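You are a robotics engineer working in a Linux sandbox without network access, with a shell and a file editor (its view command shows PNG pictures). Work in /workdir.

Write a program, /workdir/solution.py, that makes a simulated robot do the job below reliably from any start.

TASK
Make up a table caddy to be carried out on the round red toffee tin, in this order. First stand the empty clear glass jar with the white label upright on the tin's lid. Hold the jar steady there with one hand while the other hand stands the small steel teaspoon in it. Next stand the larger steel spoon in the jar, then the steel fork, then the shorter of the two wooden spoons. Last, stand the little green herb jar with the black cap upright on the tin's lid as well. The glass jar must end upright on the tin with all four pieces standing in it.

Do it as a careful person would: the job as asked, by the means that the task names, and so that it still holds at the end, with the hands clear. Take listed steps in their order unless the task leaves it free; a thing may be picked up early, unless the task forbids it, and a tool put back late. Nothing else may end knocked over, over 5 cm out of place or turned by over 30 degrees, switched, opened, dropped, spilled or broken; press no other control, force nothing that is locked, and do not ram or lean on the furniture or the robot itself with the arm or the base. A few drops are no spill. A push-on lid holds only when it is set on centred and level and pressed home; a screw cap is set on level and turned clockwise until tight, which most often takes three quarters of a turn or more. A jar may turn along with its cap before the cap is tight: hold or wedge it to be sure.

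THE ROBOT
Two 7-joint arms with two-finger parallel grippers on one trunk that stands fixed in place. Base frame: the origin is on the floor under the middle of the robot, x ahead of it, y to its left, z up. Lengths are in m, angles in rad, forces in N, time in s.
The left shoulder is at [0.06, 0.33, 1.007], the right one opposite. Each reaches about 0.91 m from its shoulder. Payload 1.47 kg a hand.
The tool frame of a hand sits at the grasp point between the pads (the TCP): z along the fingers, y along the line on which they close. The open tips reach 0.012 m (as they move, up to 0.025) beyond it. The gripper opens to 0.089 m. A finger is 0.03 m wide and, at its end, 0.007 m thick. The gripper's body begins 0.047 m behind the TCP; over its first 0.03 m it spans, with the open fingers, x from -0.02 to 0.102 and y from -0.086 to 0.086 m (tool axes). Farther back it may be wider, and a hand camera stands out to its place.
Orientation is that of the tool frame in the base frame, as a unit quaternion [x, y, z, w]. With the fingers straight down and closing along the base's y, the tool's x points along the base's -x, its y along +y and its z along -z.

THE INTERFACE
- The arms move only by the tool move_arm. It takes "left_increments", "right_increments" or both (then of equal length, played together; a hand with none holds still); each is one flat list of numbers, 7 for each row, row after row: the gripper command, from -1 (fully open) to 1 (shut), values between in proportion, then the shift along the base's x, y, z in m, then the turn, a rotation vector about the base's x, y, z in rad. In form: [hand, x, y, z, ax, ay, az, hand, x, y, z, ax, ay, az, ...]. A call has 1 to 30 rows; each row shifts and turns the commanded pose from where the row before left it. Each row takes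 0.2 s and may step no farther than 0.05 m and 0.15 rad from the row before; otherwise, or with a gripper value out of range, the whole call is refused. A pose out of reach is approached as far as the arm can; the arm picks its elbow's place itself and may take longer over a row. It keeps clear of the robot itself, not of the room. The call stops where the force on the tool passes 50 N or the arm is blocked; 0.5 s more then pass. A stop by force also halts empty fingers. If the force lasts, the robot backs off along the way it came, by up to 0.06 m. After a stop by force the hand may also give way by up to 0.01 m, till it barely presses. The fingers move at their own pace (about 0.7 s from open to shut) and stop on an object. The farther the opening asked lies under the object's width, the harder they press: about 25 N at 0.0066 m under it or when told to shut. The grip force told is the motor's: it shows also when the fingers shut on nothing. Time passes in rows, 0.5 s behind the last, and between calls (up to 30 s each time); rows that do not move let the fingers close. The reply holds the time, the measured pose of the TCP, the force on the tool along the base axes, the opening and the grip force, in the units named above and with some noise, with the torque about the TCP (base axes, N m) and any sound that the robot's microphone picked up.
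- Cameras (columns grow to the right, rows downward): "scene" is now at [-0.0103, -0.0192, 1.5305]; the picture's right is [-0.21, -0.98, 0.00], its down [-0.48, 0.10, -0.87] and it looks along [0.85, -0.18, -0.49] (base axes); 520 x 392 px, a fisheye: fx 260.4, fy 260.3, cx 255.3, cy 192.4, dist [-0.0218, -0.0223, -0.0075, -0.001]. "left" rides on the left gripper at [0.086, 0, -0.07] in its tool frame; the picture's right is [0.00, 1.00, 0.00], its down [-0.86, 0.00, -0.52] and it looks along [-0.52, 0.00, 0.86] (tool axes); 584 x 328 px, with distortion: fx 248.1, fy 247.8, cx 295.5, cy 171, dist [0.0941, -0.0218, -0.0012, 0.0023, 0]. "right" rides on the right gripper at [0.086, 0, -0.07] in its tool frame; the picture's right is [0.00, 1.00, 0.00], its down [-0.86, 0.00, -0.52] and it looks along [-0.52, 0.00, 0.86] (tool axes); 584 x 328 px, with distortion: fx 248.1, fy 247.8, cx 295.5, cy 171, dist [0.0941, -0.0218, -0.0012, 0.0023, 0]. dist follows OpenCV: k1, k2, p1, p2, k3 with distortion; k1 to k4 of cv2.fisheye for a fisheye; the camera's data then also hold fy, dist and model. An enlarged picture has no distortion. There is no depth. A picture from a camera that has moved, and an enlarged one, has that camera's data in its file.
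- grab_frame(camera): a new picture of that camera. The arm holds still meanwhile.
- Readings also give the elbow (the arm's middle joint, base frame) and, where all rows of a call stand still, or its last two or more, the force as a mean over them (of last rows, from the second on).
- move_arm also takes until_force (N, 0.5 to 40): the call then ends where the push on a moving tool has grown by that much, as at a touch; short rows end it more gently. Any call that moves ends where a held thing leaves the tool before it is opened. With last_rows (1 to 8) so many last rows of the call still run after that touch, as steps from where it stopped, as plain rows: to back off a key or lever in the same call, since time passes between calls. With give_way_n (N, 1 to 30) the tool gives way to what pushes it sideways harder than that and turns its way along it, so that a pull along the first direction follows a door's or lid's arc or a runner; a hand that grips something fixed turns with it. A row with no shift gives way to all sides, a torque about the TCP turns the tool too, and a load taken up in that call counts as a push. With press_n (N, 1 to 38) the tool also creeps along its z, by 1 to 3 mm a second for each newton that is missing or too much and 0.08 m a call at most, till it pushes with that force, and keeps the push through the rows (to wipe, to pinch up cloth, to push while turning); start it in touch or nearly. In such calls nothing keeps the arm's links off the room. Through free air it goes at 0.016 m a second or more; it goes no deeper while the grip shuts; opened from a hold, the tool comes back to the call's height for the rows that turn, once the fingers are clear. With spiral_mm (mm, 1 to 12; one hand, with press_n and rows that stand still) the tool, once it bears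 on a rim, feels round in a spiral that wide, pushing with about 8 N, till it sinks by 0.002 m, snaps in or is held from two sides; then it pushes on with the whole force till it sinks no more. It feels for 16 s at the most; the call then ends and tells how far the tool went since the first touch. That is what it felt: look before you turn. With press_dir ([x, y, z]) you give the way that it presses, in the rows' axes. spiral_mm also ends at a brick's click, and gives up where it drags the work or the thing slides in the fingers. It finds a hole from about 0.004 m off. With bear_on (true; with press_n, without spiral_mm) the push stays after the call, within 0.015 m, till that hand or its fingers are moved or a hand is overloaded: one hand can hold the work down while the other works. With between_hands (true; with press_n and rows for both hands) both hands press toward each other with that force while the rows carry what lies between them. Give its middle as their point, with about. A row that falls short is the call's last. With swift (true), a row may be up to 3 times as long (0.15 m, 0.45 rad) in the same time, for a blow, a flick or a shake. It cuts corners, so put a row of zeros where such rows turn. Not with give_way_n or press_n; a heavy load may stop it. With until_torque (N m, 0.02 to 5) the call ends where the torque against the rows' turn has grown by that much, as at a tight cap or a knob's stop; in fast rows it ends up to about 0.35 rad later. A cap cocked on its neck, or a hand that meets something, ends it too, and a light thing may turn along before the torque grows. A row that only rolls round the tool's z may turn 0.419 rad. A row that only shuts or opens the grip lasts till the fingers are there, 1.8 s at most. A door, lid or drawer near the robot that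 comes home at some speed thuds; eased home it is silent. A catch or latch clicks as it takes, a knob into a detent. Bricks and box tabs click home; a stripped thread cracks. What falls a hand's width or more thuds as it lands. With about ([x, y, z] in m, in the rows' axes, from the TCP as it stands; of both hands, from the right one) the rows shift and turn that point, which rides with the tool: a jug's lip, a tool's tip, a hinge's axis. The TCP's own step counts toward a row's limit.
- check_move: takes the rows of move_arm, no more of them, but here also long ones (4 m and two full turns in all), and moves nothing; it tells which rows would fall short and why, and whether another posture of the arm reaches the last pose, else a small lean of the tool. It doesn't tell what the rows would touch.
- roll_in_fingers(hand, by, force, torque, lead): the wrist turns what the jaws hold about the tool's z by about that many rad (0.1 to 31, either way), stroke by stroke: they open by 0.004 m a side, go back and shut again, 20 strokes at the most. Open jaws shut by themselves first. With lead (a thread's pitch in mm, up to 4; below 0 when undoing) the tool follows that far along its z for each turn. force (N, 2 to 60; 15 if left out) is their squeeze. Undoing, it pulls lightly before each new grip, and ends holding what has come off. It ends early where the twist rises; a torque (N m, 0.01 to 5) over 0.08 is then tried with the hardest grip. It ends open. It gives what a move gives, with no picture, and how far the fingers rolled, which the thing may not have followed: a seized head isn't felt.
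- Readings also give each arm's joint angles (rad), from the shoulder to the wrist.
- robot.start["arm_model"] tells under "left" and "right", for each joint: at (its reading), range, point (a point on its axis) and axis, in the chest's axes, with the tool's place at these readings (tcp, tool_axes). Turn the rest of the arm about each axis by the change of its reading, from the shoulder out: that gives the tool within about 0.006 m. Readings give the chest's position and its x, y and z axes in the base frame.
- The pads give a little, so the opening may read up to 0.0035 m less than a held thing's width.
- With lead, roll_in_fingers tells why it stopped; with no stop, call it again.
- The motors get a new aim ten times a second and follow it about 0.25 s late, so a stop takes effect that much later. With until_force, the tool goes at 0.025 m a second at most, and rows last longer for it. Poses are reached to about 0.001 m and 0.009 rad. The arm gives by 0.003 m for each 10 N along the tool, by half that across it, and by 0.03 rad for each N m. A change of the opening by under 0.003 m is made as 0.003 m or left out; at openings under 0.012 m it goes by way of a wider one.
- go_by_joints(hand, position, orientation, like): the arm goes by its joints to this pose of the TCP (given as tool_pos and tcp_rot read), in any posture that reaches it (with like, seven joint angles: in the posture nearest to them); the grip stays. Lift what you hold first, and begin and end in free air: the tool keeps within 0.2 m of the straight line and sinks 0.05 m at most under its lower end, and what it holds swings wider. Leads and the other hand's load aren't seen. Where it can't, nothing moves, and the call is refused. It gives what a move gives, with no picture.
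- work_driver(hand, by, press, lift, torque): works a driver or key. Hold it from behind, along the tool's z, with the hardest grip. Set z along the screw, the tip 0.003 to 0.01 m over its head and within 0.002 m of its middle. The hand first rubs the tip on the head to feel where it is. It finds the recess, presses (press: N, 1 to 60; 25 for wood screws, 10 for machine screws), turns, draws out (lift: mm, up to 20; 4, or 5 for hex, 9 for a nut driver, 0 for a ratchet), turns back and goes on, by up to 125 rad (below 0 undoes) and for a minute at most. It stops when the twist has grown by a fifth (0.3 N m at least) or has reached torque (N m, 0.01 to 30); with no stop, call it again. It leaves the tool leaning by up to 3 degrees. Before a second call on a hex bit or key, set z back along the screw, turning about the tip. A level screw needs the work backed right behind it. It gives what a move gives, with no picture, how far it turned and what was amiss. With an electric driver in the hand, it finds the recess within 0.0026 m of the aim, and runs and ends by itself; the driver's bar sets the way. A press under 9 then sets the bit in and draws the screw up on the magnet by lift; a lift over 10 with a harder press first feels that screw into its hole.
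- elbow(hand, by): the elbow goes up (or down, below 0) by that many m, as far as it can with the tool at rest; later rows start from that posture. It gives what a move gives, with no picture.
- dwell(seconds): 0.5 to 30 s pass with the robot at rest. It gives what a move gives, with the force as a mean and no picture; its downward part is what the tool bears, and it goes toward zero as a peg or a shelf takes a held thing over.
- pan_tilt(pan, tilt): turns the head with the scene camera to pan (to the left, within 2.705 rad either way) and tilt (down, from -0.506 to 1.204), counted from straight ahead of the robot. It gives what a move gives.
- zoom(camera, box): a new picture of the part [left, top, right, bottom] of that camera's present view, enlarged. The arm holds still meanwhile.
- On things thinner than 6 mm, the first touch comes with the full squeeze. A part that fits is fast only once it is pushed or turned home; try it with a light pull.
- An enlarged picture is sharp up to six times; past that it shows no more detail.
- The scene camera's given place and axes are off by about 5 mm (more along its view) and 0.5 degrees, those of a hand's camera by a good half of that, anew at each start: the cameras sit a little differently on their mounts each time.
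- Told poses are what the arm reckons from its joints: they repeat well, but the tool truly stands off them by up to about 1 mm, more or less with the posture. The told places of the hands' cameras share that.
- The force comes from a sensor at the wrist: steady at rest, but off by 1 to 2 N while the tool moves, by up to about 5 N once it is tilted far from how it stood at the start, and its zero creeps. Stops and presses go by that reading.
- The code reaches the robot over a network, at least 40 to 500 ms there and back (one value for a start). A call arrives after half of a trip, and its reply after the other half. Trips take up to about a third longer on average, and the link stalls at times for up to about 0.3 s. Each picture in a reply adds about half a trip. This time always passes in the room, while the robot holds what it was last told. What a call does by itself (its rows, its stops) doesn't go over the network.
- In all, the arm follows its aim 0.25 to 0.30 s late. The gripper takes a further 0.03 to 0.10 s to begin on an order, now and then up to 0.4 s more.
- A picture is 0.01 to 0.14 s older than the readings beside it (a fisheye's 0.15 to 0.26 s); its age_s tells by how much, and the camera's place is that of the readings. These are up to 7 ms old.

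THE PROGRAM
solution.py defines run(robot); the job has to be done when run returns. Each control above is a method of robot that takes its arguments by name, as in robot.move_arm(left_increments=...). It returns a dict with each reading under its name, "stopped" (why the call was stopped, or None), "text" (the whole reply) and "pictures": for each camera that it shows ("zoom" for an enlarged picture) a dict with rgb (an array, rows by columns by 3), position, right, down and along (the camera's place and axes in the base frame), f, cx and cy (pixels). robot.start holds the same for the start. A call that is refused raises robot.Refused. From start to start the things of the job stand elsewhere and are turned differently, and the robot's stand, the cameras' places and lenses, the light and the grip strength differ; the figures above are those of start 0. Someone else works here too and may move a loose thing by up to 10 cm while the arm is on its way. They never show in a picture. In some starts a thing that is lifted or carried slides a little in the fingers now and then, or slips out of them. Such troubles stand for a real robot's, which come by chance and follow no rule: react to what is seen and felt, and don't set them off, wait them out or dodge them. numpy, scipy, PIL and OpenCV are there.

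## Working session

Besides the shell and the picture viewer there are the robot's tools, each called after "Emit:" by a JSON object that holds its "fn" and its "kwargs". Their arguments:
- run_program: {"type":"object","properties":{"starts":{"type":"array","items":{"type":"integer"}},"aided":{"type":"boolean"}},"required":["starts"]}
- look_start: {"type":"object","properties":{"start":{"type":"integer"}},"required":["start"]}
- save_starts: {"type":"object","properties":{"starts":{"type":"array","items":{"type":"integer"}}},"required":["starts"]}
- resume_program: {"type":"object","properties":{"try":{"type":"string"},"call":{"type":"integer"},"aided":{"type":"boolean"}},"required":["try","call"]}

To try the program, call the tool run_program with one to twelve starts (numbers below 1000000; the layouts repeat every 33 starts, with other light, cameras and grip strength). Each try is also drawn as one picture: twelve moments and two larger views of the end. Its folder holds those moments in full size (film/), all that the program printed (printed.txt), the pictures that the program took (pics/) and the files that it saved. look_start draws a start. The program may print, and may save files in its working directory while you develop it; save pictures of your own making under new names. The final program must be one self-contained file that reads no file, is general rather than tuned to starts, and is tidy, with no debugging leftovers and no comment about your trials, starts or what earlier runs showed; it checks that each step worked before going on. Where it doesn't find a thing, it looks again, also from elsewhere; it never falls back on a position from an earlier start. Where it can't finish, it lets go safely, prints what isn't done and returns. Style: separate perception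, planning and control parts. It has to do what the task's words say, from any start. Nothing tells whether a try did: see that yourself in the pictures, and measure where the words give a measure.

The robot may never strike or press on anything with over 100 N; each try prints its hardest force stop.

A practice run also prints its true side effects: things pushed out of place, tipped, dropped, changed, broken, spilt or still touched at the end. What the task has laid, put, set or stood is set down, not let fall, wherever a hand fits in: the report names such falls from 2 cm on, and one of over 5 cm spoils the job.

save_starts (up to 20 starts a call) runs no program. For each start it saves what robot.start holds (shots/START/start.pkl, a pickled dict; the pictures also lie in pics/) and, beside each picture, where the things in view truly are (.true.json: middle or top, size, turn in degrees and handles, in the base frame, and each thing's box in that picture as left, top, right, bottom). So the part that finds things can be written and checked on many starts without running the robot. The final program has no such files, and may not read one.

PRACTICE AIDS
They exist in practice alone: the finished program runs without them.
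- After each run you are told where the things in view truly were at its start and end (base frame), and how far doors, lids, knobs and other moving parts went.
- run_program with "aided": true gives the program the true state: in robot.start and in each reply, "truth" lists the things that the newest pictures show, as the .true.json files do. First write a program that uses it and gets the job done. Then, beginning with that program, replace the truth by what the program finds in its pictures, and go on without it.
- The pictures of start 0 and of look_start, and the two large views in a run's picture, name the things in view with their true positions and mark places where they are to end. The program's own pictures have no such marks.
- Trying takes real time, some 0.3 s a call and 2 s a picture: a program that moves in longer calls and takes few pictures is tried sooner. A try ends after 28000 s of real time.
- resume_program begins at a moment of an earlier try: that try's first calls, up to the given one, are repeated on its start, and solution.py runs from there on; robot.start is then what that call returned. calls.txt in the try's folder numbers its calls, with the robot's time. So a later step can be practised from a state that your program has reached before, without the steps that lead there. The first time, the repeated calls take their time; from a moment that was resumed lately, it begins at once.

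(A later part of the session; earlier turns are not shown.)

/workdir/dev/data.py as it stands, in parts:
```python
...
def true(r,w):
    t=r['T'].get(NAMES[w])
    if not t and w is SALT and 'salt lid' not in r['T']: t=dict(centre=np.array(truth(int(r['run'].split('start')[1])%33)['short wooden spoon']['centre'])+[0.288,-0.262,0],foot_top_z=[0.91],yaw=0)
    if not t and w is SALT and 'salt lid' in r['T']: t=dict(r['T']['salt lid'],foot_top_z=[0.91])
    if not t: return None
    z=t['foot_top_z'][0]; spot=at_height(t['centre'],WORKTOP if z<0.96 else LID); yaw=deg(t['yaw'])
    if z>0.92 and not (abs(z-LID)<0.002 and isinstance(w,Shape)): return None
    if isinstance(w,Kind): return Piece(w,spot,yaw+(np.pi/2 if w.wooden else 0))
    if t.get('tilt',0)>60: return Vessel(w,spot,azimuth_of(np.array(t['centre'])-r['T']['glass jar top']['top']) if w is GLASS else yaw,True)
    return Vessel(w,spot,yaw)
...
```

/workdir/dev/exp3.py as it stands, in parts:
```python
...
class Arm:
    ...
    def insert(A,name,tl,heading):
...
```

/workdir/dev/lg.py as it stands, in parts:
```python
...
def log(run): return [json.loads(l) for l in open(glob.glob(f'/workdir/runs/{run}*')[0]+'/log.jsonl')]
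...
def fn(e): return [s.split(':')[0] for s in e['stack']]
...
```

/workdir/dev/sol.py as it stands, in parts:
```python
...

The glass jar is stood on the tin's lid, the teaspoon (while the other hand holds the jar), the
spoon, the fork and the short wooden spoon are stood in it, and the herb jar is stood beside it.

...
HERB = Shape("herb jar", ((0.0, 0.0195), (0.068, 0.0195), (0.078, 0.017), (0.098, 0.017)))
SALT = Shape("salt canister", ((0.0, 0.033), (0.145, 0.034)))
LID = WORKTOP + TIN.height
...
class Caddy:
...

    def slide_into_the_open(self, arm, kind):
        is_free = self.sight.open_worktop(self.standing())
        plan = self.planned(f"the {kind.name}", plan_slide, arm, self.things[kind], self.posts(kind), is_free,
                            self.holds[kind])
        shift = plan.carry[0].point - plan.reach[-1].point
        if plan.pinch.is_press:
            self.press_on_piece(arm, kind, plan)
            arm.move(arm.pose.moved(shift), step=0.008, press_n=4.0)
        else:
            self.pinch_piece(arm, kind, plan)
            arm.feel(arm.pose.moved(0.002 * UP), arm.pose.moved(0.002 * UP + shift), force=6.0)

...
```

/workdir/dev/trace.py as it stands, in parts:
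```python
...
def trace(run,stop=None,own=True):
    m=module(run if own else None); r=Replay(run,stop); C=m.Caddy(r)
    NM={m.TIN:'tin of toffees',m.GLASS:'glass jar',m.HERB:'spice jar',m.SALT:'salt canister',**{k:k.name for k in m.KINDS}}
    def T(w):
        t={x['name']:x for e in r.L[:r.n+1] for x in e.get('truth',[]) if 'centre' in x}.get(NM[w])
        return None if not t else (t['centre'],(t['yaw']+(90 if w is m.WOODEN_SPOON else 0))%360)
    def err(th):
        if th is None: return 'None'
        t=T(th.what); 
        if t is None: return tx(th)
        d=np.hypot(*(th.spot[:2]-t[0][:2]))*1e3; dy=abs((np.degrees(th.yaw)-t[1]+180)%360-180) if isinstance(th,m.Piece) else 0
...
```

View /workdir/dev/v.png

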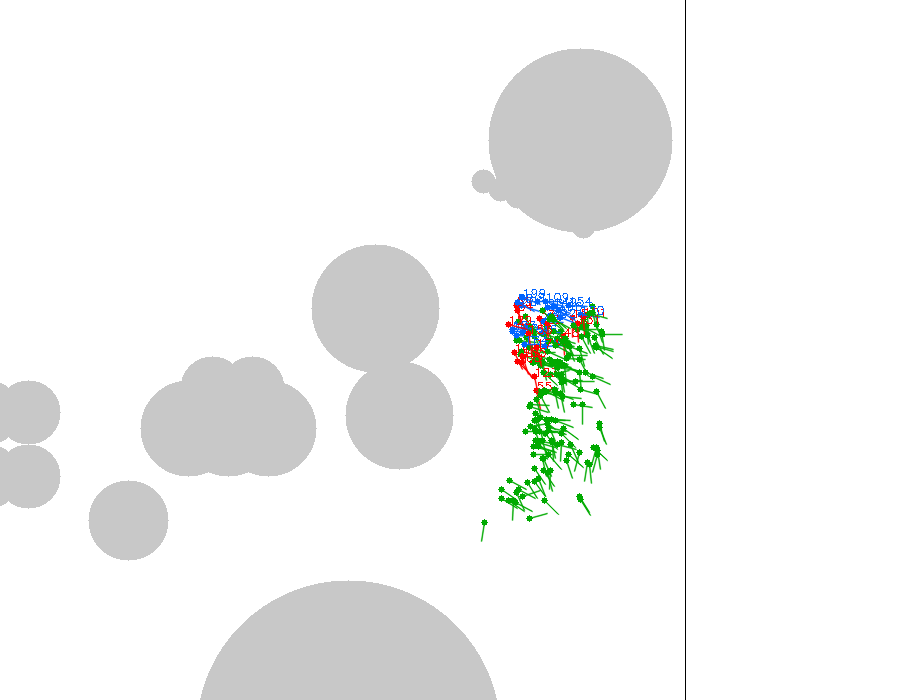

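```bash
cd /workdir/dev; cat > /tmp/mv2.py <<'E'
"""moves by someone else: from the start's place, while never gripped"""
import sys; sys.path.insert(0,'/workdir/dev')
from lg import *
NM=['teaspoon','spoon','fork','short wooden spoon','glass jar','spice jar','tin of toffees','salt canister','salt lid']
N=0
for d in sorted(glob.glob('/workdir/runs/0*/log.jsonl')):
    run=d.split('/')[-2]; L=log(run); T={}; N+=len(L)>100; touched=0
    for e in L:
        F=fn(e)
        if 'take' in F or 'slide_into_the_open' in F or 'feel' in F or (e.get('stopped')): touched=e['n']
        for t in e.get('truth',[]):
            if 'centre' in t and t['name'] in NM:
                o,n=T.get(t['name'],(None,0)); T[t['name']]=t,e['n']
                if o and np.linalg.norm(np.subtract(o['centre'],t['centre']))>0.015 and abs(o['centre'][2]-t['centre'][2])<0.002 and touched<n:
                    dd=np.subtract(t['centre'],o['centre']); print(run[:3]+run[9:],e['n'],t['name'][:6],'z%.2f'%t['centre'][2],np.round(dd[:2]*1e3).astype(int).tolist(),'%.0f'%(1e3*np.linalg.norm(dd)),'turn',round(t['yaw']-o['yaw']))
print(N)
E
python3 /tmp/mv2.py
```

```text
01011 16 glass  z1.07 [-175, 153] 232 turn -5
01019 17 glass  z1.06 [-215, 169] 273 turn -5
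01019 91 teaspo z1.21 [36, 104] 110 turn -43
01019 113 spoon z1.24 [40, -106] 113 turn 43
01019 132 fork z1.24 [40, -105] 112 turn 43
01019 150 short  z1.26 [43, -105] 113 turn 42
01019 169 spice  z1.06 [69, 92] 115 turn -3
0103 16 glass  z1.07 [-147, 171] 226 turn 3
0103 52 teaspo z1.21 [35, 106] 112 turn -41
0103 74 spoon z1.23 [40, -106] 113 turn 43
0103 92 fork z1.24 [40, -106] 113 turn 44
0103 110 short  z1.26 [45, -105] 114 turn 42
0103 129 spice  z1.06 [72, 93] 118 turn 12
01138 20 tin of z0.95 [23, 19] 30 turn -1
01138 21 tin of z0.95 [13, 10] 16 turn -2
01138 22 tin of z0.95 [19, 15] 24 turn 0
0123 29 glass  z1.07 [-147, 170] 225 turn 4
01413 55 glass  z1.07 [-121, 146] 190 turn 1
01413 123 glass  z1.07 [-120, 147] 190 turn 1
01413 158 glass  z1.07 [-123, 147] 192 turn 0
01413 179 glass  z1.07 [-120, 148] 191 turn 0
01470 29 glass  z1.07 [-111, 162] 196 turn 3
01470 34 glass  z1.04 [0, -16] 16 turn 15
01470 68 glass  z1.07 [4, 29] 29 turn -3
01470 73 glass  z1.04 [-1, -18] 18 turn 17
01470 88 glass  z1.07 [0, 20] 20 turn -15
01470 90 glass  z1.07 [1, -20] 20 turn 15
01470 108 glass  z1.07 [-2, 31] 31 turn 28
01470 164 spoon z1.23 [40, -105] 112 turn 43
01470 188 fork z1.24 [42, -105] 113 turn 41
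01470 225 short  z1.26 [44, -108] 117 turn 42
01470 243 spice  z1.06 [38, 96] 103 turn 4
01511 29 glass  z1.08 [-88, 142] 167 turn -16
01511 137 teaspo z1.21 [34, 107] 112 turn -42
01511 168 spoon z1.23 [39, -106] 113 turn 37
01511 248 glass  z1.04 [14, -50] 52 turn 5
01511 248 teaspo z1.06 [13, -47] 49 turn 10
01511 248 spoon z1.07 [16, -49] 52 turn 5
01511 248 short  z1.21 [39, -103] 110 turn -317
01513 29 glass  z1.09 [-130, 157] 204 turn -4
01513 127 teaspo z1.21 [34, 107] 112 turn -42
01513 154 spoon z1.23 [40, -105] 112 turn 40
01513 181 fork z1.24 [40, -106] 113 turn 41
01513 204 short  z1.26 [42, -105] 113 turn 43
01513 233 spice  z1.08 [70, 88] 112 turn -6
01519 30 glass  z1.08 [-120, 156] 197 turn -6
01519 103 teaspo z1.21 [32, 105] 110 turn -43
01519 130 spoon z1.23 [38, -107] 114 turn 43
01519 154 fork z1.24 [42, -104] 112 turn 44
01519 180 short  z1.26 [43, -105] 113 turn 42
01572 30 glass  z1.08 [-170, 177] 245 turn 0
01619 92 glass  z1.04 [-16, -26] 31 turn 0
01619 107 glass  z1.05 [18, 22] 28 turn -1
01619 249 spice  z1.08 [74, 92] 118 turn 1
0163 31 glass  z1.08 [-146, 170] 224 turn 3
0163 192 spice  z1.08 [75, 97] 123 turn -2
01672 32 glass  z1.08 [-174, 173] 245 turn -1
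01672 111 glass  z1.08 [-24, 26] 35 turn -3
017101 31 glass  z1.08 [-111, 163] 197 turn 15
017101 161 spice  z1.08 [37, 106] 112 turn -1
017104 34 glass  z1.09 [-205, 172] 268 turn 18
017104 252 spice  z1.08 [48, 97] 108 turn 5
017106 143 spice  z1.07 [34, 86] 92 turn -12
017107 31 glass  z1.08 [-225, 178] 287 turn -15
017107 158 spice  z1.08 [58, 109] 123 turn -3
017108 31 glass  z1.08 [-77, 146] 165 turn 0
017108 304 glass  z1.08 [-21, 1] 21 turn 3
018100 32 glass  z1.08 [-153, 156] 219 turn 4
018100 108 glass  z1.04 [-28, -11] 30 turn 0
018100 124 glass  z1.08 [27, 10] 29 turn 5
018100 245 spice  z1.08 [42, 95] 104 turn 3
018108 45 glass  z1.08 [-157, 163] 226 turn 73
018108 176 spice  z1.08 [102, 106] 147 turn -5
018113 31 glass  z1.08 [-193, 167] 255 turn 18
018117 176 spice  z1.08 [31, 100] 105 turn 0
018120 31 glass  z1.08 [-184, 183] 260 turn -5
018120 66 glass  z1.04 [-8, -60] 61 turn 0
018120 81 glass  z1.09 [7, 61] 61 turn -5
018121 31 glass  z1.08 [-148, 169] 225 turn 2
018121 145 spice  z1.07 [86, 111] 140 turn -15
018123 145 spice  z1.08 [75, 91] 118 turn 0
019113 31 glass  z1.09 [-115, 159] 196 turn -327
019113 229 spice  z1.08 [36, 90] 97 turn 4
019115 238 spice  z1.08 [89, 98] 132 turn 3
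019124 31 glass  z1.08 [-200, 182] 270 turn -10
019126 50 glass  z1.04 [-20, -54] 58 turn 1
019126 65 glass  z1.05 [20, 57] 60 turn 6
019130 31 glass  z1.08 [-147, 173] 227 turn 3
019130 147 spice  z1.08 [11, 79] 80 turn -3
019132 31 glass  z1.08 [-110, 156] 191 turn -5
019132 161 spice  z1.08 [75, 89] 116 turn -2
020113 31 glass  z1.07 [-115, 158] 195 turn -328
020113 132 spoon z1.01 [37, -6] 37 turn 20
020113 154 fork z1.01 [-47, 63] 79 turn 231
020113 180 short  z1.00 [100, 38] 107 turn 24
020113 198 spice  z1.08 [34, 97] 103 turn -14
020126 32 glass  z1.08 [-140, 156] 210 turn 3
020126 50 glass  z1.04 [-33, -47] 57 turn 0
020126 65 glass  z1.08 [33, 46] 57 turn 4
020126 140 fork z1.01 [-26, 67] 72 turn 229
020126 162 short  z1.01 [116, 26] 119 turn 24
021133 32 glass  z1.08 [-222, 161] 274 turn 4
021133 79 teaspo z1.01 [-106, -86] 136 turn -97
021133 103 spoon z1.01 [18, -4] 18 turn 21
021133 125 fork z1.01 [-49, 65] 81 turn 231
021133 149 short  z1.01 [97, 20] 99 turn 24
021133 167 spice  z1.08 [56, 90] 106 turn 5
021137 34 glass  z1.08 [-204, 172] 267 turn 19
021137 200 teaspo z1.01 [-91, -96] 132 turn -99
021137 225 spoon z1.01 [10, 67] 68 turn 231
021137 269 short  z1.00 [90, 16] 91 turn 24
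021137 287 spice  z1.08 [48, 94] 106 turn 0
021141 31 glass  z1.08 [-160, 164] 229 turn 72
021141 189 teaspo z1.01 [7, -120] 120 turn -106
021141 213 spoon z1.01 [61, 65] 89 turn 231
021141 235 fork z1.01 [0, 67] 67 turn 231
021141 257 short  z1.01 [145, 36] 149 turn 24
021141 275 spice  z1.08 [100, 104] 144 turn -2
021146 48 glass  z1.08 [-174, 169] 243 turn 13
021146 123 teaspo z1.01 [-117, -84] 144 turn -103
021146 148 spoon z1.01 [37, -2] 37 turn 20
021146 170 fork z1.01 [-47, 67] 82 turn 232
021146 194 short  z1.01 [101, 37] 108 turn 24
021146 212 spice  z1.08 [27, 105] 108 turn -24
021148 31 glass  z1.08 [-130, 169] 213 turn 3
021148 79 teaspo z1.01 [-117, -78] 141 turn -101
021148 103 spoon z1.01 [18, 64] 66 turn 232
021148 125 fork z1.01 [-41, 35] 54 turn 230
021148 147 short  z1.01 [109, 41] 116 turn 24
021148 165 spice  z1.08 [96, 101] 139 turn 4
021154 32 glass  z1.08 [-130, 169] 213 turn 2
021154 86 spoon z1.01 [19, 68] 71 turn 232
021154 108 fork z1.01 [-69, 69] 98 turn 232
021154 132 short  z1.01 [103, 38] 110 turn 24
021154 150 spice  z1.08 [85, 112] 141 turn -3
021157 79 teaspo z1.01 [-119, -83] 145 turn -100
021157 104 spoon z1.01 [17, 64] 66 turn 230
021157 148 short  z1.01 [110, 59] 125 turn 24
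021163 31 glass  z1.08 [-129, 169] 213 turn 1
021163 86 spoon z1.01 [18, 66] 68 turn 231
021163 108 fork z1.01 [-31, 67] 74 turn 231
021163 179 fork z1.01 [-4, 53] 53 turn -14
021163 207 fork z1.01 [2, 42] 42 turn -14
021163 264 fork z1.05 [4, 36] 36 turn -13
021163 320 fork z1.01 [-4, 49] 49 turn -12
021163 348 fork z1.01 [-1, 38] 38 turn -11
022163 7 fork z1.18 [17, 3] 17 turn 0
022163 11 glass  z1.04 [-16, 1] 16 turn 10
022163 11 teaspo z1.05 [-15, 3] 15 turn 9
022163 11 fork z1.18 [-30, -16] 34 turn -2
022163 15 fork z1.18 [16, 6] 17 turn 1
023166 102 spoon z1.01 [15, -3] 15 turn 21
023166 124 fork z1.01 [-51, 66] 83 turn 231
023166 146 short  z1.00 [93, 20] 95 turn 24
023166 164 spice  z1.08 [45, 92] 102 turn 4
023169 31 glass  z1.08 [-110, 162] 196 turn 4
023169 49 glass  z1.04 [-27, -14] 30 turn 0
023169 64 glass  z1.08 [27, 13] 30 turn 1
023169 92 teaspo z1.01 [-42, -62] 75 turn -79
023169 116 spoon z1.01 [19, 66] 69 turn 231
023169 138 fork z1.01 [-44, 66] 79 turn 231
023169 160 short  z1.01 [105, 36] 111 turn 24
023169 178 spice  z1.08 [41, 99] 107 turn -1
023174 31 glass  z1.09 [-75, 147] 165 turn 1
023174 78 teaspo z1.01 [-139, -98] 170 turn -100
023174 128 glass  z1.04 [-33, -27] 43 turn 0
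023174 143 glass  z1.08 [35, 27] 44 turn -3
023174 171 teaspo z1.01 [-137, -1] 137 turn -22
023174 195 spoon z1.01 [62, 64] 89 turn 231
023174 217 fork z1.01 [-3, 64] 64 turn 231
023174 241 short  z1.01 [137, 22] 139 turn 24
023174 259 spice  z1.08 [101, 102] 144 turn -8
023176 33 glass  z1.08 [-173, 155] 232 turn -4
023176 81 teaspo z1.01 [-157, -107] 190 turn -102
023176 107 spoon z1.01 [44, 66] 79 turn 231
023176 129 fork z1.01 [-15, 66] 68 turn 231
023176 151 short  z1.01 [131, 23] 133 turn 24
023176 170 spice  z1.08 [102, 92] 137 turn -4
023180 31 glass  z1.08 [-113, 151] 189 turn 3
023180 60 teaspo z1.05 [-89, -57] 106 turn 33
023180 83 spoon z1.01 [34, 64] 72 turn 16
023180 105 fork z1.01 [-47, 68] 83 turn 232
023180 129 short  z1.01 [97, 46] 107 turn 23
023180 147 spice  z1.08 [18, 135] 136 turn -2
023182 79 teaspo z1.01 [-117, -81] 142 turn -100
023182 125 fork z1.01 [-42, 67] 79 turn 232
023182 147 short  z1.00 [103, 54] 116 turn 25
023182 165 spice  z1.08 [54, 101] 115 turn -1
023187 33 glass  z1.08 [-129, 168] 212 turn 3
023187 62 teaspo z1.01 [-88, -89] 125 turn -299
023187 109 fork z1.01 [-60, 69] 91 turn 231
023187 131 short  z1.01 [110, 51] 121 turn 24
023187 161 spice  z1.08 [81, 110] 137 turn -4
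023189 61 teaspo z1.01 [-71, -74] 103 turn 46
023189 102 spoon z1.01 [15, 66] 68 turn 231
023189 172 short  z1.01 [32, 50] 59 turn 15
023191 31 glass  z1.08 [-113, 155] 192 turn -3
023191 77 teaspo z1.05 [-82, -78] 113 turn -280
023191 102 spoon z1.01 [18, 63] 66 turn 231
023191 124 fork z1.01 [-39, 65] 76 turn 231
023191 150 short  z1.01 [114, 48] 124 turn 24
023191 168 spice  z1.08 [-7, 84] 84 turn -9
023196 32 glass  z1.08 [-128, 169] 212 turn 2
023196 61 teaspo z1.01 [-106, -56] 120 turn 45
023196 86 spoon z1.01 [15, 65] 67 turn 231
023196 108 fork z1.01 [-48, 64] 80 turn 231
023196 132 short  z1.01 [103, 40] 110 turn 24
023196 150 spice  z1.08 [-11, 90] 91 turn -12
024200 79 teaspo z1.01 [-117, -79] 141 turn -102
024200 103 spoon z1.01 [15, 66] 68 turn 231
024200 173 short  z1.01 [35, 0] 35 turn 12
024203 31 glass  z1.09 [-204, 172] 267 turn 19
024203 79 teaspo z1.01 [-126, -98] 160 turn -98
024203 157 fork z1.01 [-54, 66] 85 turn 233
024203 179 short  z1.01 [94, 29] 98 turn 24
024207 46 glass  z1.08 [-77, 148] 167 turn 0
024207 93 teaspo z1.00 [-137, -97] 168 turn -98
024207 168 spoon z1.01 [59, 66] 89 turn 231
024207 190 fork z1.01 [-7, 67] 67 turn 231
024207 212 short  z1.01 [143, 30] 146 turn 24
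024212 31 glass  z1.08 [-115, 159] 196 turn 18
024212 78 teaspo z1.01 [-120, -82] 145 turn -100
024212 102 spoon z1.01 [36, -4] 36 turn 19
024212 124 fork z1.01 [-40, 67] 78 turn 231
024212 146 short  z1.00 [106, 42] 114 turn 23
025206 79 teaspo z1.01 [-123, -90] 152 turn -101
025206 104 spoon z1.01 [-7, 69] 69 turn 231
025206 126 fork z1.10 [-57, 64] 86 turn 24
025206 148 short  z1.01 [94, 45] 104 turn 24
025206 166 spice  z1.08 [58, 109] 123 turn 1
025213 31 glass  z1.08 [-113, 151] 189 turn 2
025213 146 spoon z1.01 [34, 63] 72 turn 17
025213 192 short  z1.01 [107, 53] 119 turn 25
025213 210 spice  z1.08 [16, 128] 129 turn 1
025214 31 glass  z1.08 [-129, 168] 212 turn 4
025214 67 glass  z1.04 [-30, -7] 31 turn -1
025214 82 glass  z1.08 [31, 6] 32 turn -1
025214 135 spoon z1.01 [20, 64] 67 turn 231
025214 157 fork z1.01 [-43, 29] 52 turn 230
025214 181 short  z1.01 [103, 47] 113 turn 24
025214 199 spice  z1.08 [94, 103] 139 turn -2
025219 32 glass  z1.08 [-94, 158] 184 turn -3
025219 68 glass  z1.04 [-22, -57] 61 turn 0
025219 83 glass  z1.08 [20, 57] 60 turn 3
025219 111 teaspo z1.01 [-119, -79] 143 turn -99
025219 135 spoon z1.01 [14, 68] 69 turn 231
025219 157 fork z1.01 [-14, 10] 17 turn 30
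025219 181 short  z1.01 [108, 54] 121 turn 24
025219 199 spice  z1.08 [92, 116] 148 turn -2
025221 129 spoon z1.01 [27, 68] 73 turn 232
025221 151 fork z1.01 [-38, 69] 79 turn 232
025221 175 short  z1.01 [106, 36] 112 turn 24
025221 193 spice  z1.08 [42, 102] 110 turn -7
025230 48 glass  z1.08 [-207, 188] 280 turn -15
025231 180 spice  z1.08 [58, 99] 115 turn 14
025240 161 teaspo z1.01 [-112, -63] 129 turn -78
025240 185 spoon z1.01 [56, 65] 86 turn 232
025240 209 fork z1.01 [-11, 67] 68 turn 232
025240 231 short  z1.01 [140, 33] 144 turn 24
025240 249 spice  z1.08 [102, 103] 145 turn -3
025248 31 glass  z1.08 [-151, 176] 232 turn 13
025248 78 teaspo z1.01 [-118, -80] 143 turn -99
025248 103 spoon z1.01 [20, 67] 70 turn 231
025248 125 fork z1.01 [-35, 67] 76 turn 231
025248 149 short  z1.01 [109, 43] 117 turn 24
025248 167 spice  z1.08 [48, 97] 108 turn -20
025250 77 teaspo z1.01 [-102, -76] 127 turn -100
025250 101 spoon z1.01 [17, 69] 71 turn 231
025250 123 fork z1.01 [-36, 69] 78 turn 231
025250 147 short  z1.01 [108, 51] 119 turn 24
025250 166 spice  z1.08 [71, 95] 119 turn 1
026213 48 glass  z1.04 [-17, -25] 30 turn 0
026213 63 glass  z1.08 [17, 25] 30 turn -2
026213 116 spoon z1.01 [30, 65] 72 turn 17
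026213 140 fork z1.01 [-41, 65] 77 turn 232
026213 162 short  z1.01 [103, 52] 115 turn 24
026213 180 spice  z1.08 [18, 128] 129 turn -1
026230 133 spoon z1.01 [16, 67] 69 turn 233
026230 155 fork z1.01 [-46, 68] 82 turn 231
026230 177 short  z1.01 [96, 43] 105 turn 24
026230 196 spice  z1.08 [37, 110] 116 turn -1
026240 27 glass  z0.97 [39, 35] 52 turn 0
75
```

```bash
cd /workdir; wc -l src/*.py solution.py; cat src/c_plan.py
```

```text
   314 src/a_head.py
   532 src/b_see.py
   164 src/b_see2.py
   444 src/c_plan.py
   204 src/d_control.py
   430 src/e_job.py
  2088 solution.py
  4176 total

# ======================================================================================
# Planning
# ======================================================================================

FULL_OPENING = 0.089
PINCH_OPENING = 0.030
ROW_STEP, ROW_TURN = 0.035, 0.125
LOOK_DOWN = 0.545         # the lean at which a hand's camera looks straight down
CAMERA = np.array([0.086, 0.0, -0.07])
STAND_LEAN = deg(76)      # a pinched piece then hangs 14 degrees off the vertical
PALM = -0.046             # the hand's body begins here, along the tool's z
TRAVEL = WORKTOP + 0.205  # at this height the hand passes over all that stands on the worktop
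CARRY_GAP = 0.04          # a jar is carried this far over what it crosses, as it may slide in the fingers
SAFE_GAP = 0.012          # more room than this round the hand counts for nothing

# The wrist joint stands off the tool's axis. Under a level hand it may hang down anywhere on this arc.
WRIST_POINTS = np.array([(-out * np.cos(angle), out * np.sin(angle), z) for angle in deg(np.arange(-84, 85, 12))
                         for z, out in ((-0.215, 0.11), (-0.247, 0.125), (-0.28, 0.11))])


def finger_reach(opening):
    """How far the finger tips stand beyond the TCP."""
    return float(np.interp(opening, [0.0, 0.035, 0.06, FULL_OPENING], [0.025, 0.025, 0.0215, 0.012]))


@lru_cache(maxsize=None)
def hand_points(opening):
    """Points on the outside of the hand, in the tool frame."""
    half, tip = opening / 2, finger_reach(opening)
    joint = np.array([half + 0.018, tip - 0.041])
    knuckle = np.array([np.interp(opening, [0.0, 0.023, FULL_OPENING], [0.056, 0.066, 0.088]),
                        np.interp(opening, [0.0, 0.023, FULL_OPENING], [-0.040, -0.045, -0.068])])
    points = []
    for side in (-1, 1):
        for x in (-0.015, 0.0, 0.015):
            points += [(x, side * (half + out), tip - back)
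                       for out, back in ((0.0, 0.0), (0.007, 0.0), (0.012, 0.014), (0.012, 0.028), (0.018, 0.041))]
        for x, share in product((-0.007, 0.007), (0.25, 0.5, 0.75, 1.0)):
            y, z = joint + share * (knuckle - joint)
            points.append((x, side * y, z))
        for z, depth in ((-0.047, 0.020), (-0.07, 0.025), (-0.095, 0.030), (-0.13, 0.037)):
            points += [(side * depth, y, z) for y in np.linspace(-0.052, 0.052, 5)]
        points += [(x, side * 0.015, z) for x, z in ((0.068, -0.064), (0.094, -0.048), (0.108, -0.072), (0.083, -0.090),
                                                     (0.06, -0.12), (-0.054, -0.078), (-0.054, -0.13))]
    for z, angle in product((-0.16, -0.2, -0.25, -0.29), np.arange(8) * np.pi / 4):
        points.append((0.046 * np.cos(angle), 0.046 * np.sin(angle), z))
    return np.array(points)


def steps_along(route, step=ROW_STEP, turn=ROW_TURN):
    """The poses, one for each row, that lead from the route's first pose through the others."""
    poses = []
    for a, b in zip(route, route[1:]):
        rows = max(np.linalg.norm(b.point - a.point) / step, np.hypot(b.azimuth - a.azimuth, b.lean - a.lean) / turn)
        count = int(np.ceil(rows))
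        poses += [Pose(a.point + t * (b.point - a.point), a.azimuth + t * (b.azimuth - a.azimuth),
                       a.lean + t * (b.lean - a.lean)) for t in np.arange(1, count + 1) / max(count, 1)]
    return poses or route[-1:]


def route_room(route, opening, posts, load=()):
    """The least room that hand, wrist and load (points of the tool frame) have along a route."""
    local = np.vstack([hand_points(opening), WRIST_POINTS, np.reshape(load, (-1, 3))])
    return room_round([pose.to_base(local) for pose in [route[0]] + steps_along(route, 0.02)], posts)


def overhang(pose, opening, limit):
    """How far the hand reaches past a limit toward the back of the worktop. What stands there is not known."""
    return max(pose.to_base(hand_points(opening))[:, 0].max() - limit, 0.0)


class Chain:
    """The arm's joints. The robot follows rows by the least joint motion, and so does this."""

    def __init__(self, start, side):
        model = start["arm_model"][side]
        origin, frame = np.array(start["chest position"]), np.array(start["chest axes"]).T
        self.zero, self.limits = np.array(model["at"]), np.array(model["range"])
        self.pivots = np.array(model["point"]) @ frame.T + origin
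        self.axes = unit(np.array(model["axis"]) @ frame.T)
        self.tcp = frame @ model["tcp"] + origin
        self.tool = Rotation.from_matrix(frame @ np.array(model["tool_axes"]).T).as_matrix()

    def forward(self, joints):
        """The TCP, the tool's axes and the Jacobian."""
        turned, shift, pivots, axes = np.eye(3), np.zeros(3), [], []
        turns = Rotation.from_rotvec(self.axes * (joints - self.zero)[:, None]).as_matrix()
        for pivot, axis, turn in zip(self.pivots, self.axes, turns):
            pivots.append(turned @ pivot + shift)
            axes.append(turned @ axis)
            shift = shift + turned @ (pivot - turn @ pivot)
            turned = turned @ turn
        tcp, axes = turned @ self.tcp + shift, np.array(axes)
        return tcp, turned @ self.tool, np.vstack([np.cross(axes, tcp - np.array(pivots)).T, axes.T])

    def solve(self, joints, pose, rounds=12):
        """The nearest joint angles that reach the pose, or None."""
        joints, wanted = np.array(joints, float), pose.axes
        for _ in range(rounds):
            tcp, axes, jacobian = self.forward(joints)
            error = np.r_[pose.point - tcp, turn_between(axes, wanted)]
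            if np.linalg.norm(error) < 5e-4:
                return joints
            for _ in range(2):
                change = jacobian.T @ np.linalg.solve(jacobian @ jacobian.T + 1e-5 * np.eye(6), error)
                at_stop = np.where(change > 0, joints >= self.limits[:, 1], joints <= self.limits[:, 0])
                if not at_stop.any():
                    break
                jacobian = jacobian * ~at_stop
            joints = np.clip(joints + change * min(1.0, 0.4 / np.abs(change).max()), *self.limits.T)
        return None

    def follow(self, joints, route):
        """The joint angles at the route's end, or None if it leads out of reach, folds the elbow
        to its stop or spins a joint."""
        for pose in steps_along(route):
            before, joints = joints, self.solve(joints, pose)
            if (joints is None or joints[3] > self.limits[3, 1] - 0.06
                    or (np.abs(joints - before) > [1.0, 1.0, 1.0, 0.45, 0.45, 0.45, 0.45]).any()):
                return None
        return joints


@dataclass(frozen=True, eq=False)
class Plan:
    """The way to a grip (high over it, hovering, the grip itself) and the way on with the load."""
    reach: list
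    carry: list
    merit: float = 0.0
    pinch: "Pinch" = None


def first_followable(arm, plans):
    """The best of the plans that the arm can follow from where it is."""
    for plan in sorted(plans, key=lambda plan: -plan.merit):
        if arm.chain.follow(arm.joints, [arm.pose] + plan.reach + plan.carry) is not None:
            return plan
    return None


def windings(azimuth):
    azimuth = nearest_angle(azimuth, 0.0)
    return [a for a in (azimuth, azimuth - 2 * np.pi, azimuth + 2 * np.pi) if abs(a) < deg(197)]


def camera_over(point, height, azimuth=0.0):
    """The pose from which the hand's camera looks straight down on a point."""
    return Pose(np.zeros(3), azimuth, LOOK_DOWN).placing(CAMERA, point + height * UP)


def plan_look(arm, spot, height, posts):
    """The way to where the hand's camera looks down on a spot from that height, or higher if need be."""
    plans, azimuth = [], nearest_angle(0.0, arm.pose.azimuth)
    for rise in np.arange(0.0, 0.13, 0.02):
        pose = camera_over(at_height(spot, height + rise), 0.0, azimuth)
        for way in ([pose], [arm.pose.at(max(pose.point[2], arm.pose.point[2])), pose]):
            room = route_room([arm.pose, *way], FULL_OPENING, posts)
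            if room > 0.004:
                plans.append(Plan(way, [], min(room, 0.02) - 0.1 * rise - 0.001 * len(way)))
    return first_followable(arm, plans)


def contents_posts(glass, kinds):
    """The room that pieces may take up above the jar's mouth, whichever way they lean."""
    longest = max((kind.length for kind in kinds), default=0.0)
    return [post(glass.on_axis(0.88 * along - 0.02), 0.47 * along - 0.022, 0.025)
            for along in np.arange(longest, 0.14, -0.025)]


def glass_seat(tin):
    """The glass jar stands a little to the left and back, which leaves room for the herb jar."""
    return at_height(tin.spot + 0.028 * heading(deg(65)), LID)


def herb_seat(tin, glass, sign):
    """Across the lid from the glass jar, on the side of the arm that brings it if there is room."""
    seats = [at_height(tin.spot + out * heading(angle), LID)
             for out, angle in product((0.057, 0.066), deg(np.arange(0, 360, 5)))]
    return max(seats, key=lambda seat: min(apart(seat, glass.spot), 0.08) - 0.5 * apart(seat, tin.spot)
               + 0.02 * (seat - tin.spot) @ heading(sign * deg(115)))


def roomiest_way(start, end, opening, posts, load):
    """A way between two poses, straight or round one corner, and the room that it has."""
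    line = end.point - start.point
    aside = np.cross(UP, line) / max(np.linalg.norm(line), 1e-6)
    best = [start, end], min(route_room([start, end], opening, posts, load), SAFE_GAP)
    for swerve, share in product((-0.04, 0.04, -0.08, 0.08), (0.3, 0.6)):
        if best[1] < SAFE_GAP:
            way = [start, replace(start, point=start.point + share * line + swerve * aside), end]
            room = min(route_room(way, opening, posts, load), SAFE_GAP)
            best = (way, room) if room > best[1] + 0.002 else best
    return best


def jar_opening(shape):
    return min(2 * shape.radius + 0.028, FULL_OPENING)


def jar_grips(jar):
    """Grips across the jar's body. An upright jar is taken from the side, as low as the palm
    allows. A fallen one is taken from above, the camera toward its top."""
    shape, grips = jar.shape, []
    if jar.fallen:
        for azimuth, lean, share in product(windings(jar.yaw), deg([-20, -10, 0, 10]), (0.45, 0.55, 0.65, 0.72)):
            depth = max(shape.radius, finger_reach(2 * shape.radius) + 0.008)
            grips.append(Pose(at_height(jar.on_axis(share * shape.height), jar.spot[2] + depth + 0.006), azimuth, lean))
    else:
        step = np.pi / 2 if shape.power > 2 else np.pi / 9
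        azimuths = [a for a in nearest_angle(jar.yaw, 0.0, step) + step * np.arange(-6, 7) if abs(a) < deg(125)]
        for azimuth, lean in product(azimuths, deg([72, 62, 50, 36])):
            options = [Pose(jar.on_axis(height) - 0.007 * heading(azimuth), azimuth, lean)
                       for height in np.arange(0.47, 0.85, 0.03) * shape.height]
            grips += [grip for grip in options if grip.to_tool(jar.hull())[:, 2].min() > PALM][:1]
    return grips


def back_limit(jar, seat):
    """The worktop is taken to be free of unknown things up to the back of the jar or of the tin."""
    return max(jar.hull()[:, 0].max(), seat[0] + 0.12)


def jar_ways(jar, grip, seat, tries):
    """The way to a grip (high, hovering, the grip) and the pose to which the jar is then lifted. The hand
    comes straight down, unless a finger has to go behind a jar at the back, where tall things may stand:
    then it comes in along its fingers, closer to the jar with each try, and goes up aslant."""
    top = jar.hull()[:, 2].max()
    hover = grip.at(max(top + 0.03, LID + 0.03))
    lifted = grip.moved((max(seat[2] - jar.spot[2], 0.0) + CARRY_GAP + 0.02 * jar.fallen) * UP)
    if not jar.fallen and overhang(grip, jar_opening(jar.shape), back_limit(jar, seat)) > 0.015:
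        grip = grip.moved(-min(0.0015 + 0.002 * tries, 0.006) * heading(0.0))
        hover, lifted = grip.moved(-0.07 * grip.axes[:, 2]), lifted.moved(-0.025 * heading(0.0))
    return [hover.at(max(top + 0.045, TRAVEL)), hover, grip], lifted


def over_seat(grip, jar, seat, azimuth):
    """The pose in which the gripped jar hangs upright, a little over the seat."""
    bearing = Pose(np.zeros(3), azimuth, grip.lean + (np.pi / 2 if jar.fallen else 0.0))
    return bearing.placing(grip.to_tool(jar.foot), seat + CARRY_GAP * UP)


def plan_jar(arm, jar, seat, bearings, posts, tried):
    """Grip a jar and carry it to over its seat, where the hand is to have one of the bearings.
    Grips like those that were tried count for less."""
    shape, opening, rated = jar.shape, jar_opening(jar.shape), []
    for grip in jar_grips(jar):
        reach, lifted = jar_ways(jar, grip, seat, len(tried))
        room = min(route_room(reach, opening, posts), route_room([grip, lifted], opening, posts))
        risk = 0.3 * overhang(grip, opening, back_limit(jar, seat))
        security = 0.0 if jar.fallen else 0.25 * (jar.spot[2] + 0.47 * shape.height - grip.point[2])
        poise = -0.02 * max(grip.lean + deg(10), 0.0) if jar.fallen else 0.004 * grip.lean
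        swing = min(abs(grip.azimuth - bearing) for bearing in bearings)
        repeats = sum(1 + (grip.lean == other.lean) for other in tried if abs(grip.azimuth - other.azimuth) < 0.15)
        if room > -0.002:
            merit = min(3 * room - 0.012, room, SAFE_GAP) - risk + security + poise - 0.003 * swing - 0.003 * repeats
            rated.append((merit, reach, lifted))
    for _, reach, lifted in sorted(rated, key=lambda entry: -entry[0]):
        plans, grip = [], reach[-1]
        for bearing in bearings:
            over = over_seat(grip, jar, seat, bearing)
            near = over.moved(-0.03 * heading(bearing))
            way, room = roomiest_way(lifted, near, 2 * shape.radius, posts, grip.to_tool(jar.hull()))
            if room > 0.002:
                plans.append(Plan(reach, [*way, over], room - 0.004 * abs(bearing - grip.azimuth)))
        plan = first_followable(arm, plans)
        if plan:
            return plan
    return None


def plan_steadying(arm, glass):
    """Come in level from the arm's own side and take the jar low, so that its mouth stays free."""
    plans = []
    azimuth = nearest_angle(glass.yaw, -arm.sign * deg(75), np.pi / 2)
    for lean in deg([85, 80]):
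        grip = Pose(glass.spot + 0.047 * UP - 0.006 * heading(azimuth), azimuth, lean)
        back = grip.moved(-0.07 * heading(azimuth))
        plans.append(Plan([back.moved(0.08 * UP - 0.06 * heading(azimuth)), back, grip], [], lean))
    return first_followable(arm, plans)


@dataclass(frozen=True)
class Pinch:
    """How the finger tips meet a lying piece: where along it, how far the hand leans (which lifts
    its camera over a neighbour) and how far it is turned off the piece's line. Turned across the
    piece, the tips are shut and only press on it."""
    along: float
    lean: float = 0.0
    turn: float = 0.0

    @property
    def is_press(self):
        return self.turn not in (0.0, np.pi)

    def pose(self, piece, near=None):
        """The hand's pose with the finger tips on the surface, wound like the azimuth given."""
        azimuth = piece.yaw + np.pi + self.turn
        bearing = Pose(np.zeros(3), azimuth if near is None else nearest_angle(azimuth, near), self.lean)
        tip = np.array([0.0, 0.0, finger_reach(0.0)])
        return bearing.placing(tip, at_height(piece.spine(self.along), piece.spot[2] + 0.015 * abs(np.sin(self.lean))))

    def reach(self, piece, near=None):
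        grip = self.pose(piece, near)
        return [grip.at(max(grip.point[2] + 0.085, LID + 0.035)), grip]

    def held_spine(self, piece):
        """The piece's middle line in the tool frame, foot first."""
        return self.pose(piece).to_tool(piece.spine(np.linspace(0.0, piece.kind.length, 9)))


def hanging(spine, azimuth, foot):
    """The pose in which a piece (its spine given in the tool frame) hangs with its foot there."""
    upward = spine[-1] - spine[0]
    lean = np.clip(STAND_LEAN + np.arctan2(upward[2] - 0.01, upward[0]), deg(-15), deg(88))
    return Pose(np.zeros(3), azimuth, lean).placing(spine[0], foot)


def way_into_mouth(glass, azimuth, spine):
    """The way over the rim and down, till the piece's foot hangs just within the jar's mouth."""
    return [hanging(spine, azimuth, glass.on_axis(GLASS.height + rise) - back * heading(azimuth))
            for back, rise in ((0.07, 0.042), (0.0, 0.042), (0.004, -0.02))]


def ways_to_floor(glass, azimuth, spine):
    """Ways on from the mouth, best first. The foot goes down on the hand's side, so that the piece
    comes to lean away from the hand, clear of the next one."""
    for back, aside in ((0.019, 0.0), (0.032, 0.0), (0.016, 0.018), (0.016, -0.018)):
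        axis = glass.spot + aside * heading(azimuth + np.pi / 2)
        yield [hanging(spine, azimuth, axis - share * back * heading(azimuth) + height * UP)
               for share, height in ((0.3, GLASS.height - 0.02), (0.8, 0.06), (1.0, 0.03), (1.0, -0.025))]


def ways_to_tin(grip, glass, azimuth):
    """Ways from a pinch to beside the tin, each with a cost. While the hand turns toward the azimuth,
    the piece stays low and well in from the worktop's edge."""
    side = -np.sign(azimuth)
    place = glass.spot + [0.01, side * np.clip(side * (grip.point[1] - glass.spot[1]), 0.21, 0.3), 0.0]
    for height, share in product((0.09, 0.13, 0.18), (0.85, 0.5, 1.0)):
        lifted = grip.moved(height * UP)
        turning = [Pose(at_height(place, lifted.point[2]), grip.azimuth + part * (azimuth - grip.azimuth), grip.lean)
                   for part in (0.2, share)]
        yield 0.03 * height + 0.002 * abs(share - 0.85), [lifted, *turning]


def plan_piece(arm, piece, glass, posts, least_room, tried):
    """Pinch the handle from above, the camera on the side away from the foot, and turn the hand
    nearly level, so that the piece hangs foot down over the jar. Pinches that were tried come late,
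    and so do those with the hand leaning back, whose finger tips barely get below a low handle."""
    pinches = []
    for (rank, along), lean in product(enumerate(piece.kind.grips), (0.0, 0.15, 0.3, -0.2, -0.4)):
        pinch = Pinch(along, lean)
        room = route_room(pinch.reach(piece), PINCH_OPENING, posts)
        is_past_the_end = lean < 0.0 and along > piece.kind.length - 0.017
        if room >= least_room and not is_past_the_end:
            cost = 0.003 * rank + max(0.02 * lean, -0.06 * lean) + 0.002 * tried.count(pinch)
            pinches.append((min(room, SAFE_GAP) - cost, pinch))
    for _, pinch in sorted(pinches, key=lambda entry: -entry[0]):
        plans, spine, load = [], pinch.held_spine(piece), pinch.pose(piece).to_tool(piece.hull())
        for azimuth, swing in product(windings(pinch.pose(piece).azimuth), deg([62, 72])):
            hover, grip = pinch.reach(piece, azimuth)
            high = grip.at(max(TRAVEL, hover.point[2]))
            coming = route_room([arm.pose, high], PINCH_OPENING, posts)
            for cost, way in ways_to_tin(grip, glass, -arm.sign * swing):
                carry = way + way_into_mouth(glass, -arm.sign * swing, spine)
                rooms = [coming, *(route_room(leg, 0.01, posts, load) for leg in (carry[:3], carry[2:4]))]
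                cost += 0.01 * swing + 0.0005 * abs(azimuth - carry[-1].azimuth)
                plans.append(Plan([high, hover, grip], carry, np.minimum(rooms, SAFE_GAP).sum() - cost, pinch))
        plan = first_followable(arm, plans)
        if plan:
            return plan
    return None


def useful_shifts(piece, posts, is_free):
    """Shifts of a piece over open worktop after which there is room to pinch it, best first, with
    their merits. It may brush other pieces on the way, but nothing that stands. It follows a
    finger best toward its foot."""
    kind, shifts = piece.kind, []
    spine = piece.spine(np.linspace(0.0, kind.length, 12))
    was_free = is_free(spine)
    standing = [entry for entry in posts if entry[4] > piece.spot[2] + 0.03]
    least = min(0.012, room_round(spine, standing) - 0.004)
    hands = [Pinch(along, lean).pose(piece).to_base(hand_points(PINCH_OPENING))
             for along, lean in product(kind.grips[:2], (0.0, 0.15))]
    for distance, askew in product(0.02 * 1.2 ** np.arange(15), deg(np.arange(-180, 180, 15))):
        shift = distance * heading(piece.yaw + askew)
        swept = np.concatenate([spine + share * shift for share in np.linspace(0.1, 1.0, 10)])
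        if is_free(swept)[np.tile(was_free, 10)].all() and room_round(swept, standing) > least:
            room = max(room_round(hand + shift, posts) for hand in hands)
            brushing = np.mean(clearances(swept, posts) < 0.004)
            if room > 0.007:
                cost = (0.12 + 2 * brushing) * distance + 0.016 * min(abs(askew), 1.0)
                shifts.append((min(room, 0.025) - cost, shift))
    return sorted(shifts, key=lambda entry: -entry[0])


def slide_holds(piece, posts, tried):
    """The holds by which a piece can be slid, best first, with their merits: a pinch on the handle
    with the camera to either side, or a press across it, best near its middle."""
    kind, holds = piece.kind, []
    pinches = product(np.linspace(*kind.handle, 4), (0.0, np.pi))
    presses = product(np.array([0.17, 0.35, 0.45, 0.55, 0.68, 0.85]) * kind.length, deg([90, -90, 65, -65, 115, -115]))
    for (along, turn), lean in product([*pinches, *presses], (0.0, 0.15, -0.15, 0.35, -0.35, 0.6)):
        hold = Pinch(along, lean, turn)
        reach, opening = hold.reach(piece), 0.0 if hold.is_press else PINCH_OPENING
        room = route_room(reach, opening, posts)
        if room > 0.002:
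            doubt = 0.02 * abs(along / kind.length - 0.45) + 0.01 * abs(np.cos(turn)) if hold.is_press else 0.005
            repeats = sum(other.turn == turn and abs(other.along - along) < 0.025 for other in tried)
            holds.append((-doubt - 0.015 * abs(lean) - 0.008 * repeats
                          - 0.1 * overhang(reach[-1], opening, piece.hull()[:, 0].max()), hold, room))
    return sorted(holds, key=lambda entry: -entry[0] - min(entry[2], SAFE_GAP))


def plan_slide(arm, piece, posts, is_free, tried):
    """Where there is no room for a pinch that lets the piece be stood up: slide it into the open.
    Any way other than toward its foot, a pinch takes it along more surely than a press."""
    shifts, holds = useful_shifts(piece, posts, is_free), slide_holds(piece, posts, tried)
    for first, some_shifts in product((0, 12, 24), (shifts[:4], shifts[4::len(shifts) // 16 + 1])):
        plans = []
        for (worth, hold, _), (gain, shift) in product(holds[first:first + 12], some_shifts):
            hover, grip = hold.reach(piece)
            grip = grip.moved(0.008 * hold.is_press * UP)
            way = [hover.at(max(TRAVEL, hover.point[2])), hover, grip, grip.moved(shift), hover.moved(shift)]
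            room = route_room(way, 0.0 if hold.is_press else PINCH_OPENING, posts)
            askew = min(abs(nearest_angle(azimuth_of(shift) - piece.yaw, 0.0)), 1.0)
            merit = worth + gain + min(room, SAFE_GAP) - 0.012 * askew * hold.is_press
            for azimuth in windings(grip.azimuth) * (room > 0.002):
                wound = [replace(pose, azimuth=azimuth) for pose in way]
                plans.append(Plan(wound[:3], wound[3:], merit - 0.001 * abs(azimuth), hold))
        plan = first_followable(arm, plans)
        if plan:
            return plan
    return None


def plan_return(arm):
    """The way from free air to the rest pose: outward first, and round the wrist's dead centre."""
    pose, rest = arm.pose, arm.rest
    out = replace(pose, point=rest.point + [0.07, -arm.sign * 0.08, 0.03])
    halfway = replace(pose, point=(pose.point + out.point) / 2)
    ways = [[halfway, rest], [halfway, replace(out, lean=rest.lean), rest]]
    return next((way for way in ways if arm.chain.follow(arm.joints, [pose, *way]) is not None), [out])
```

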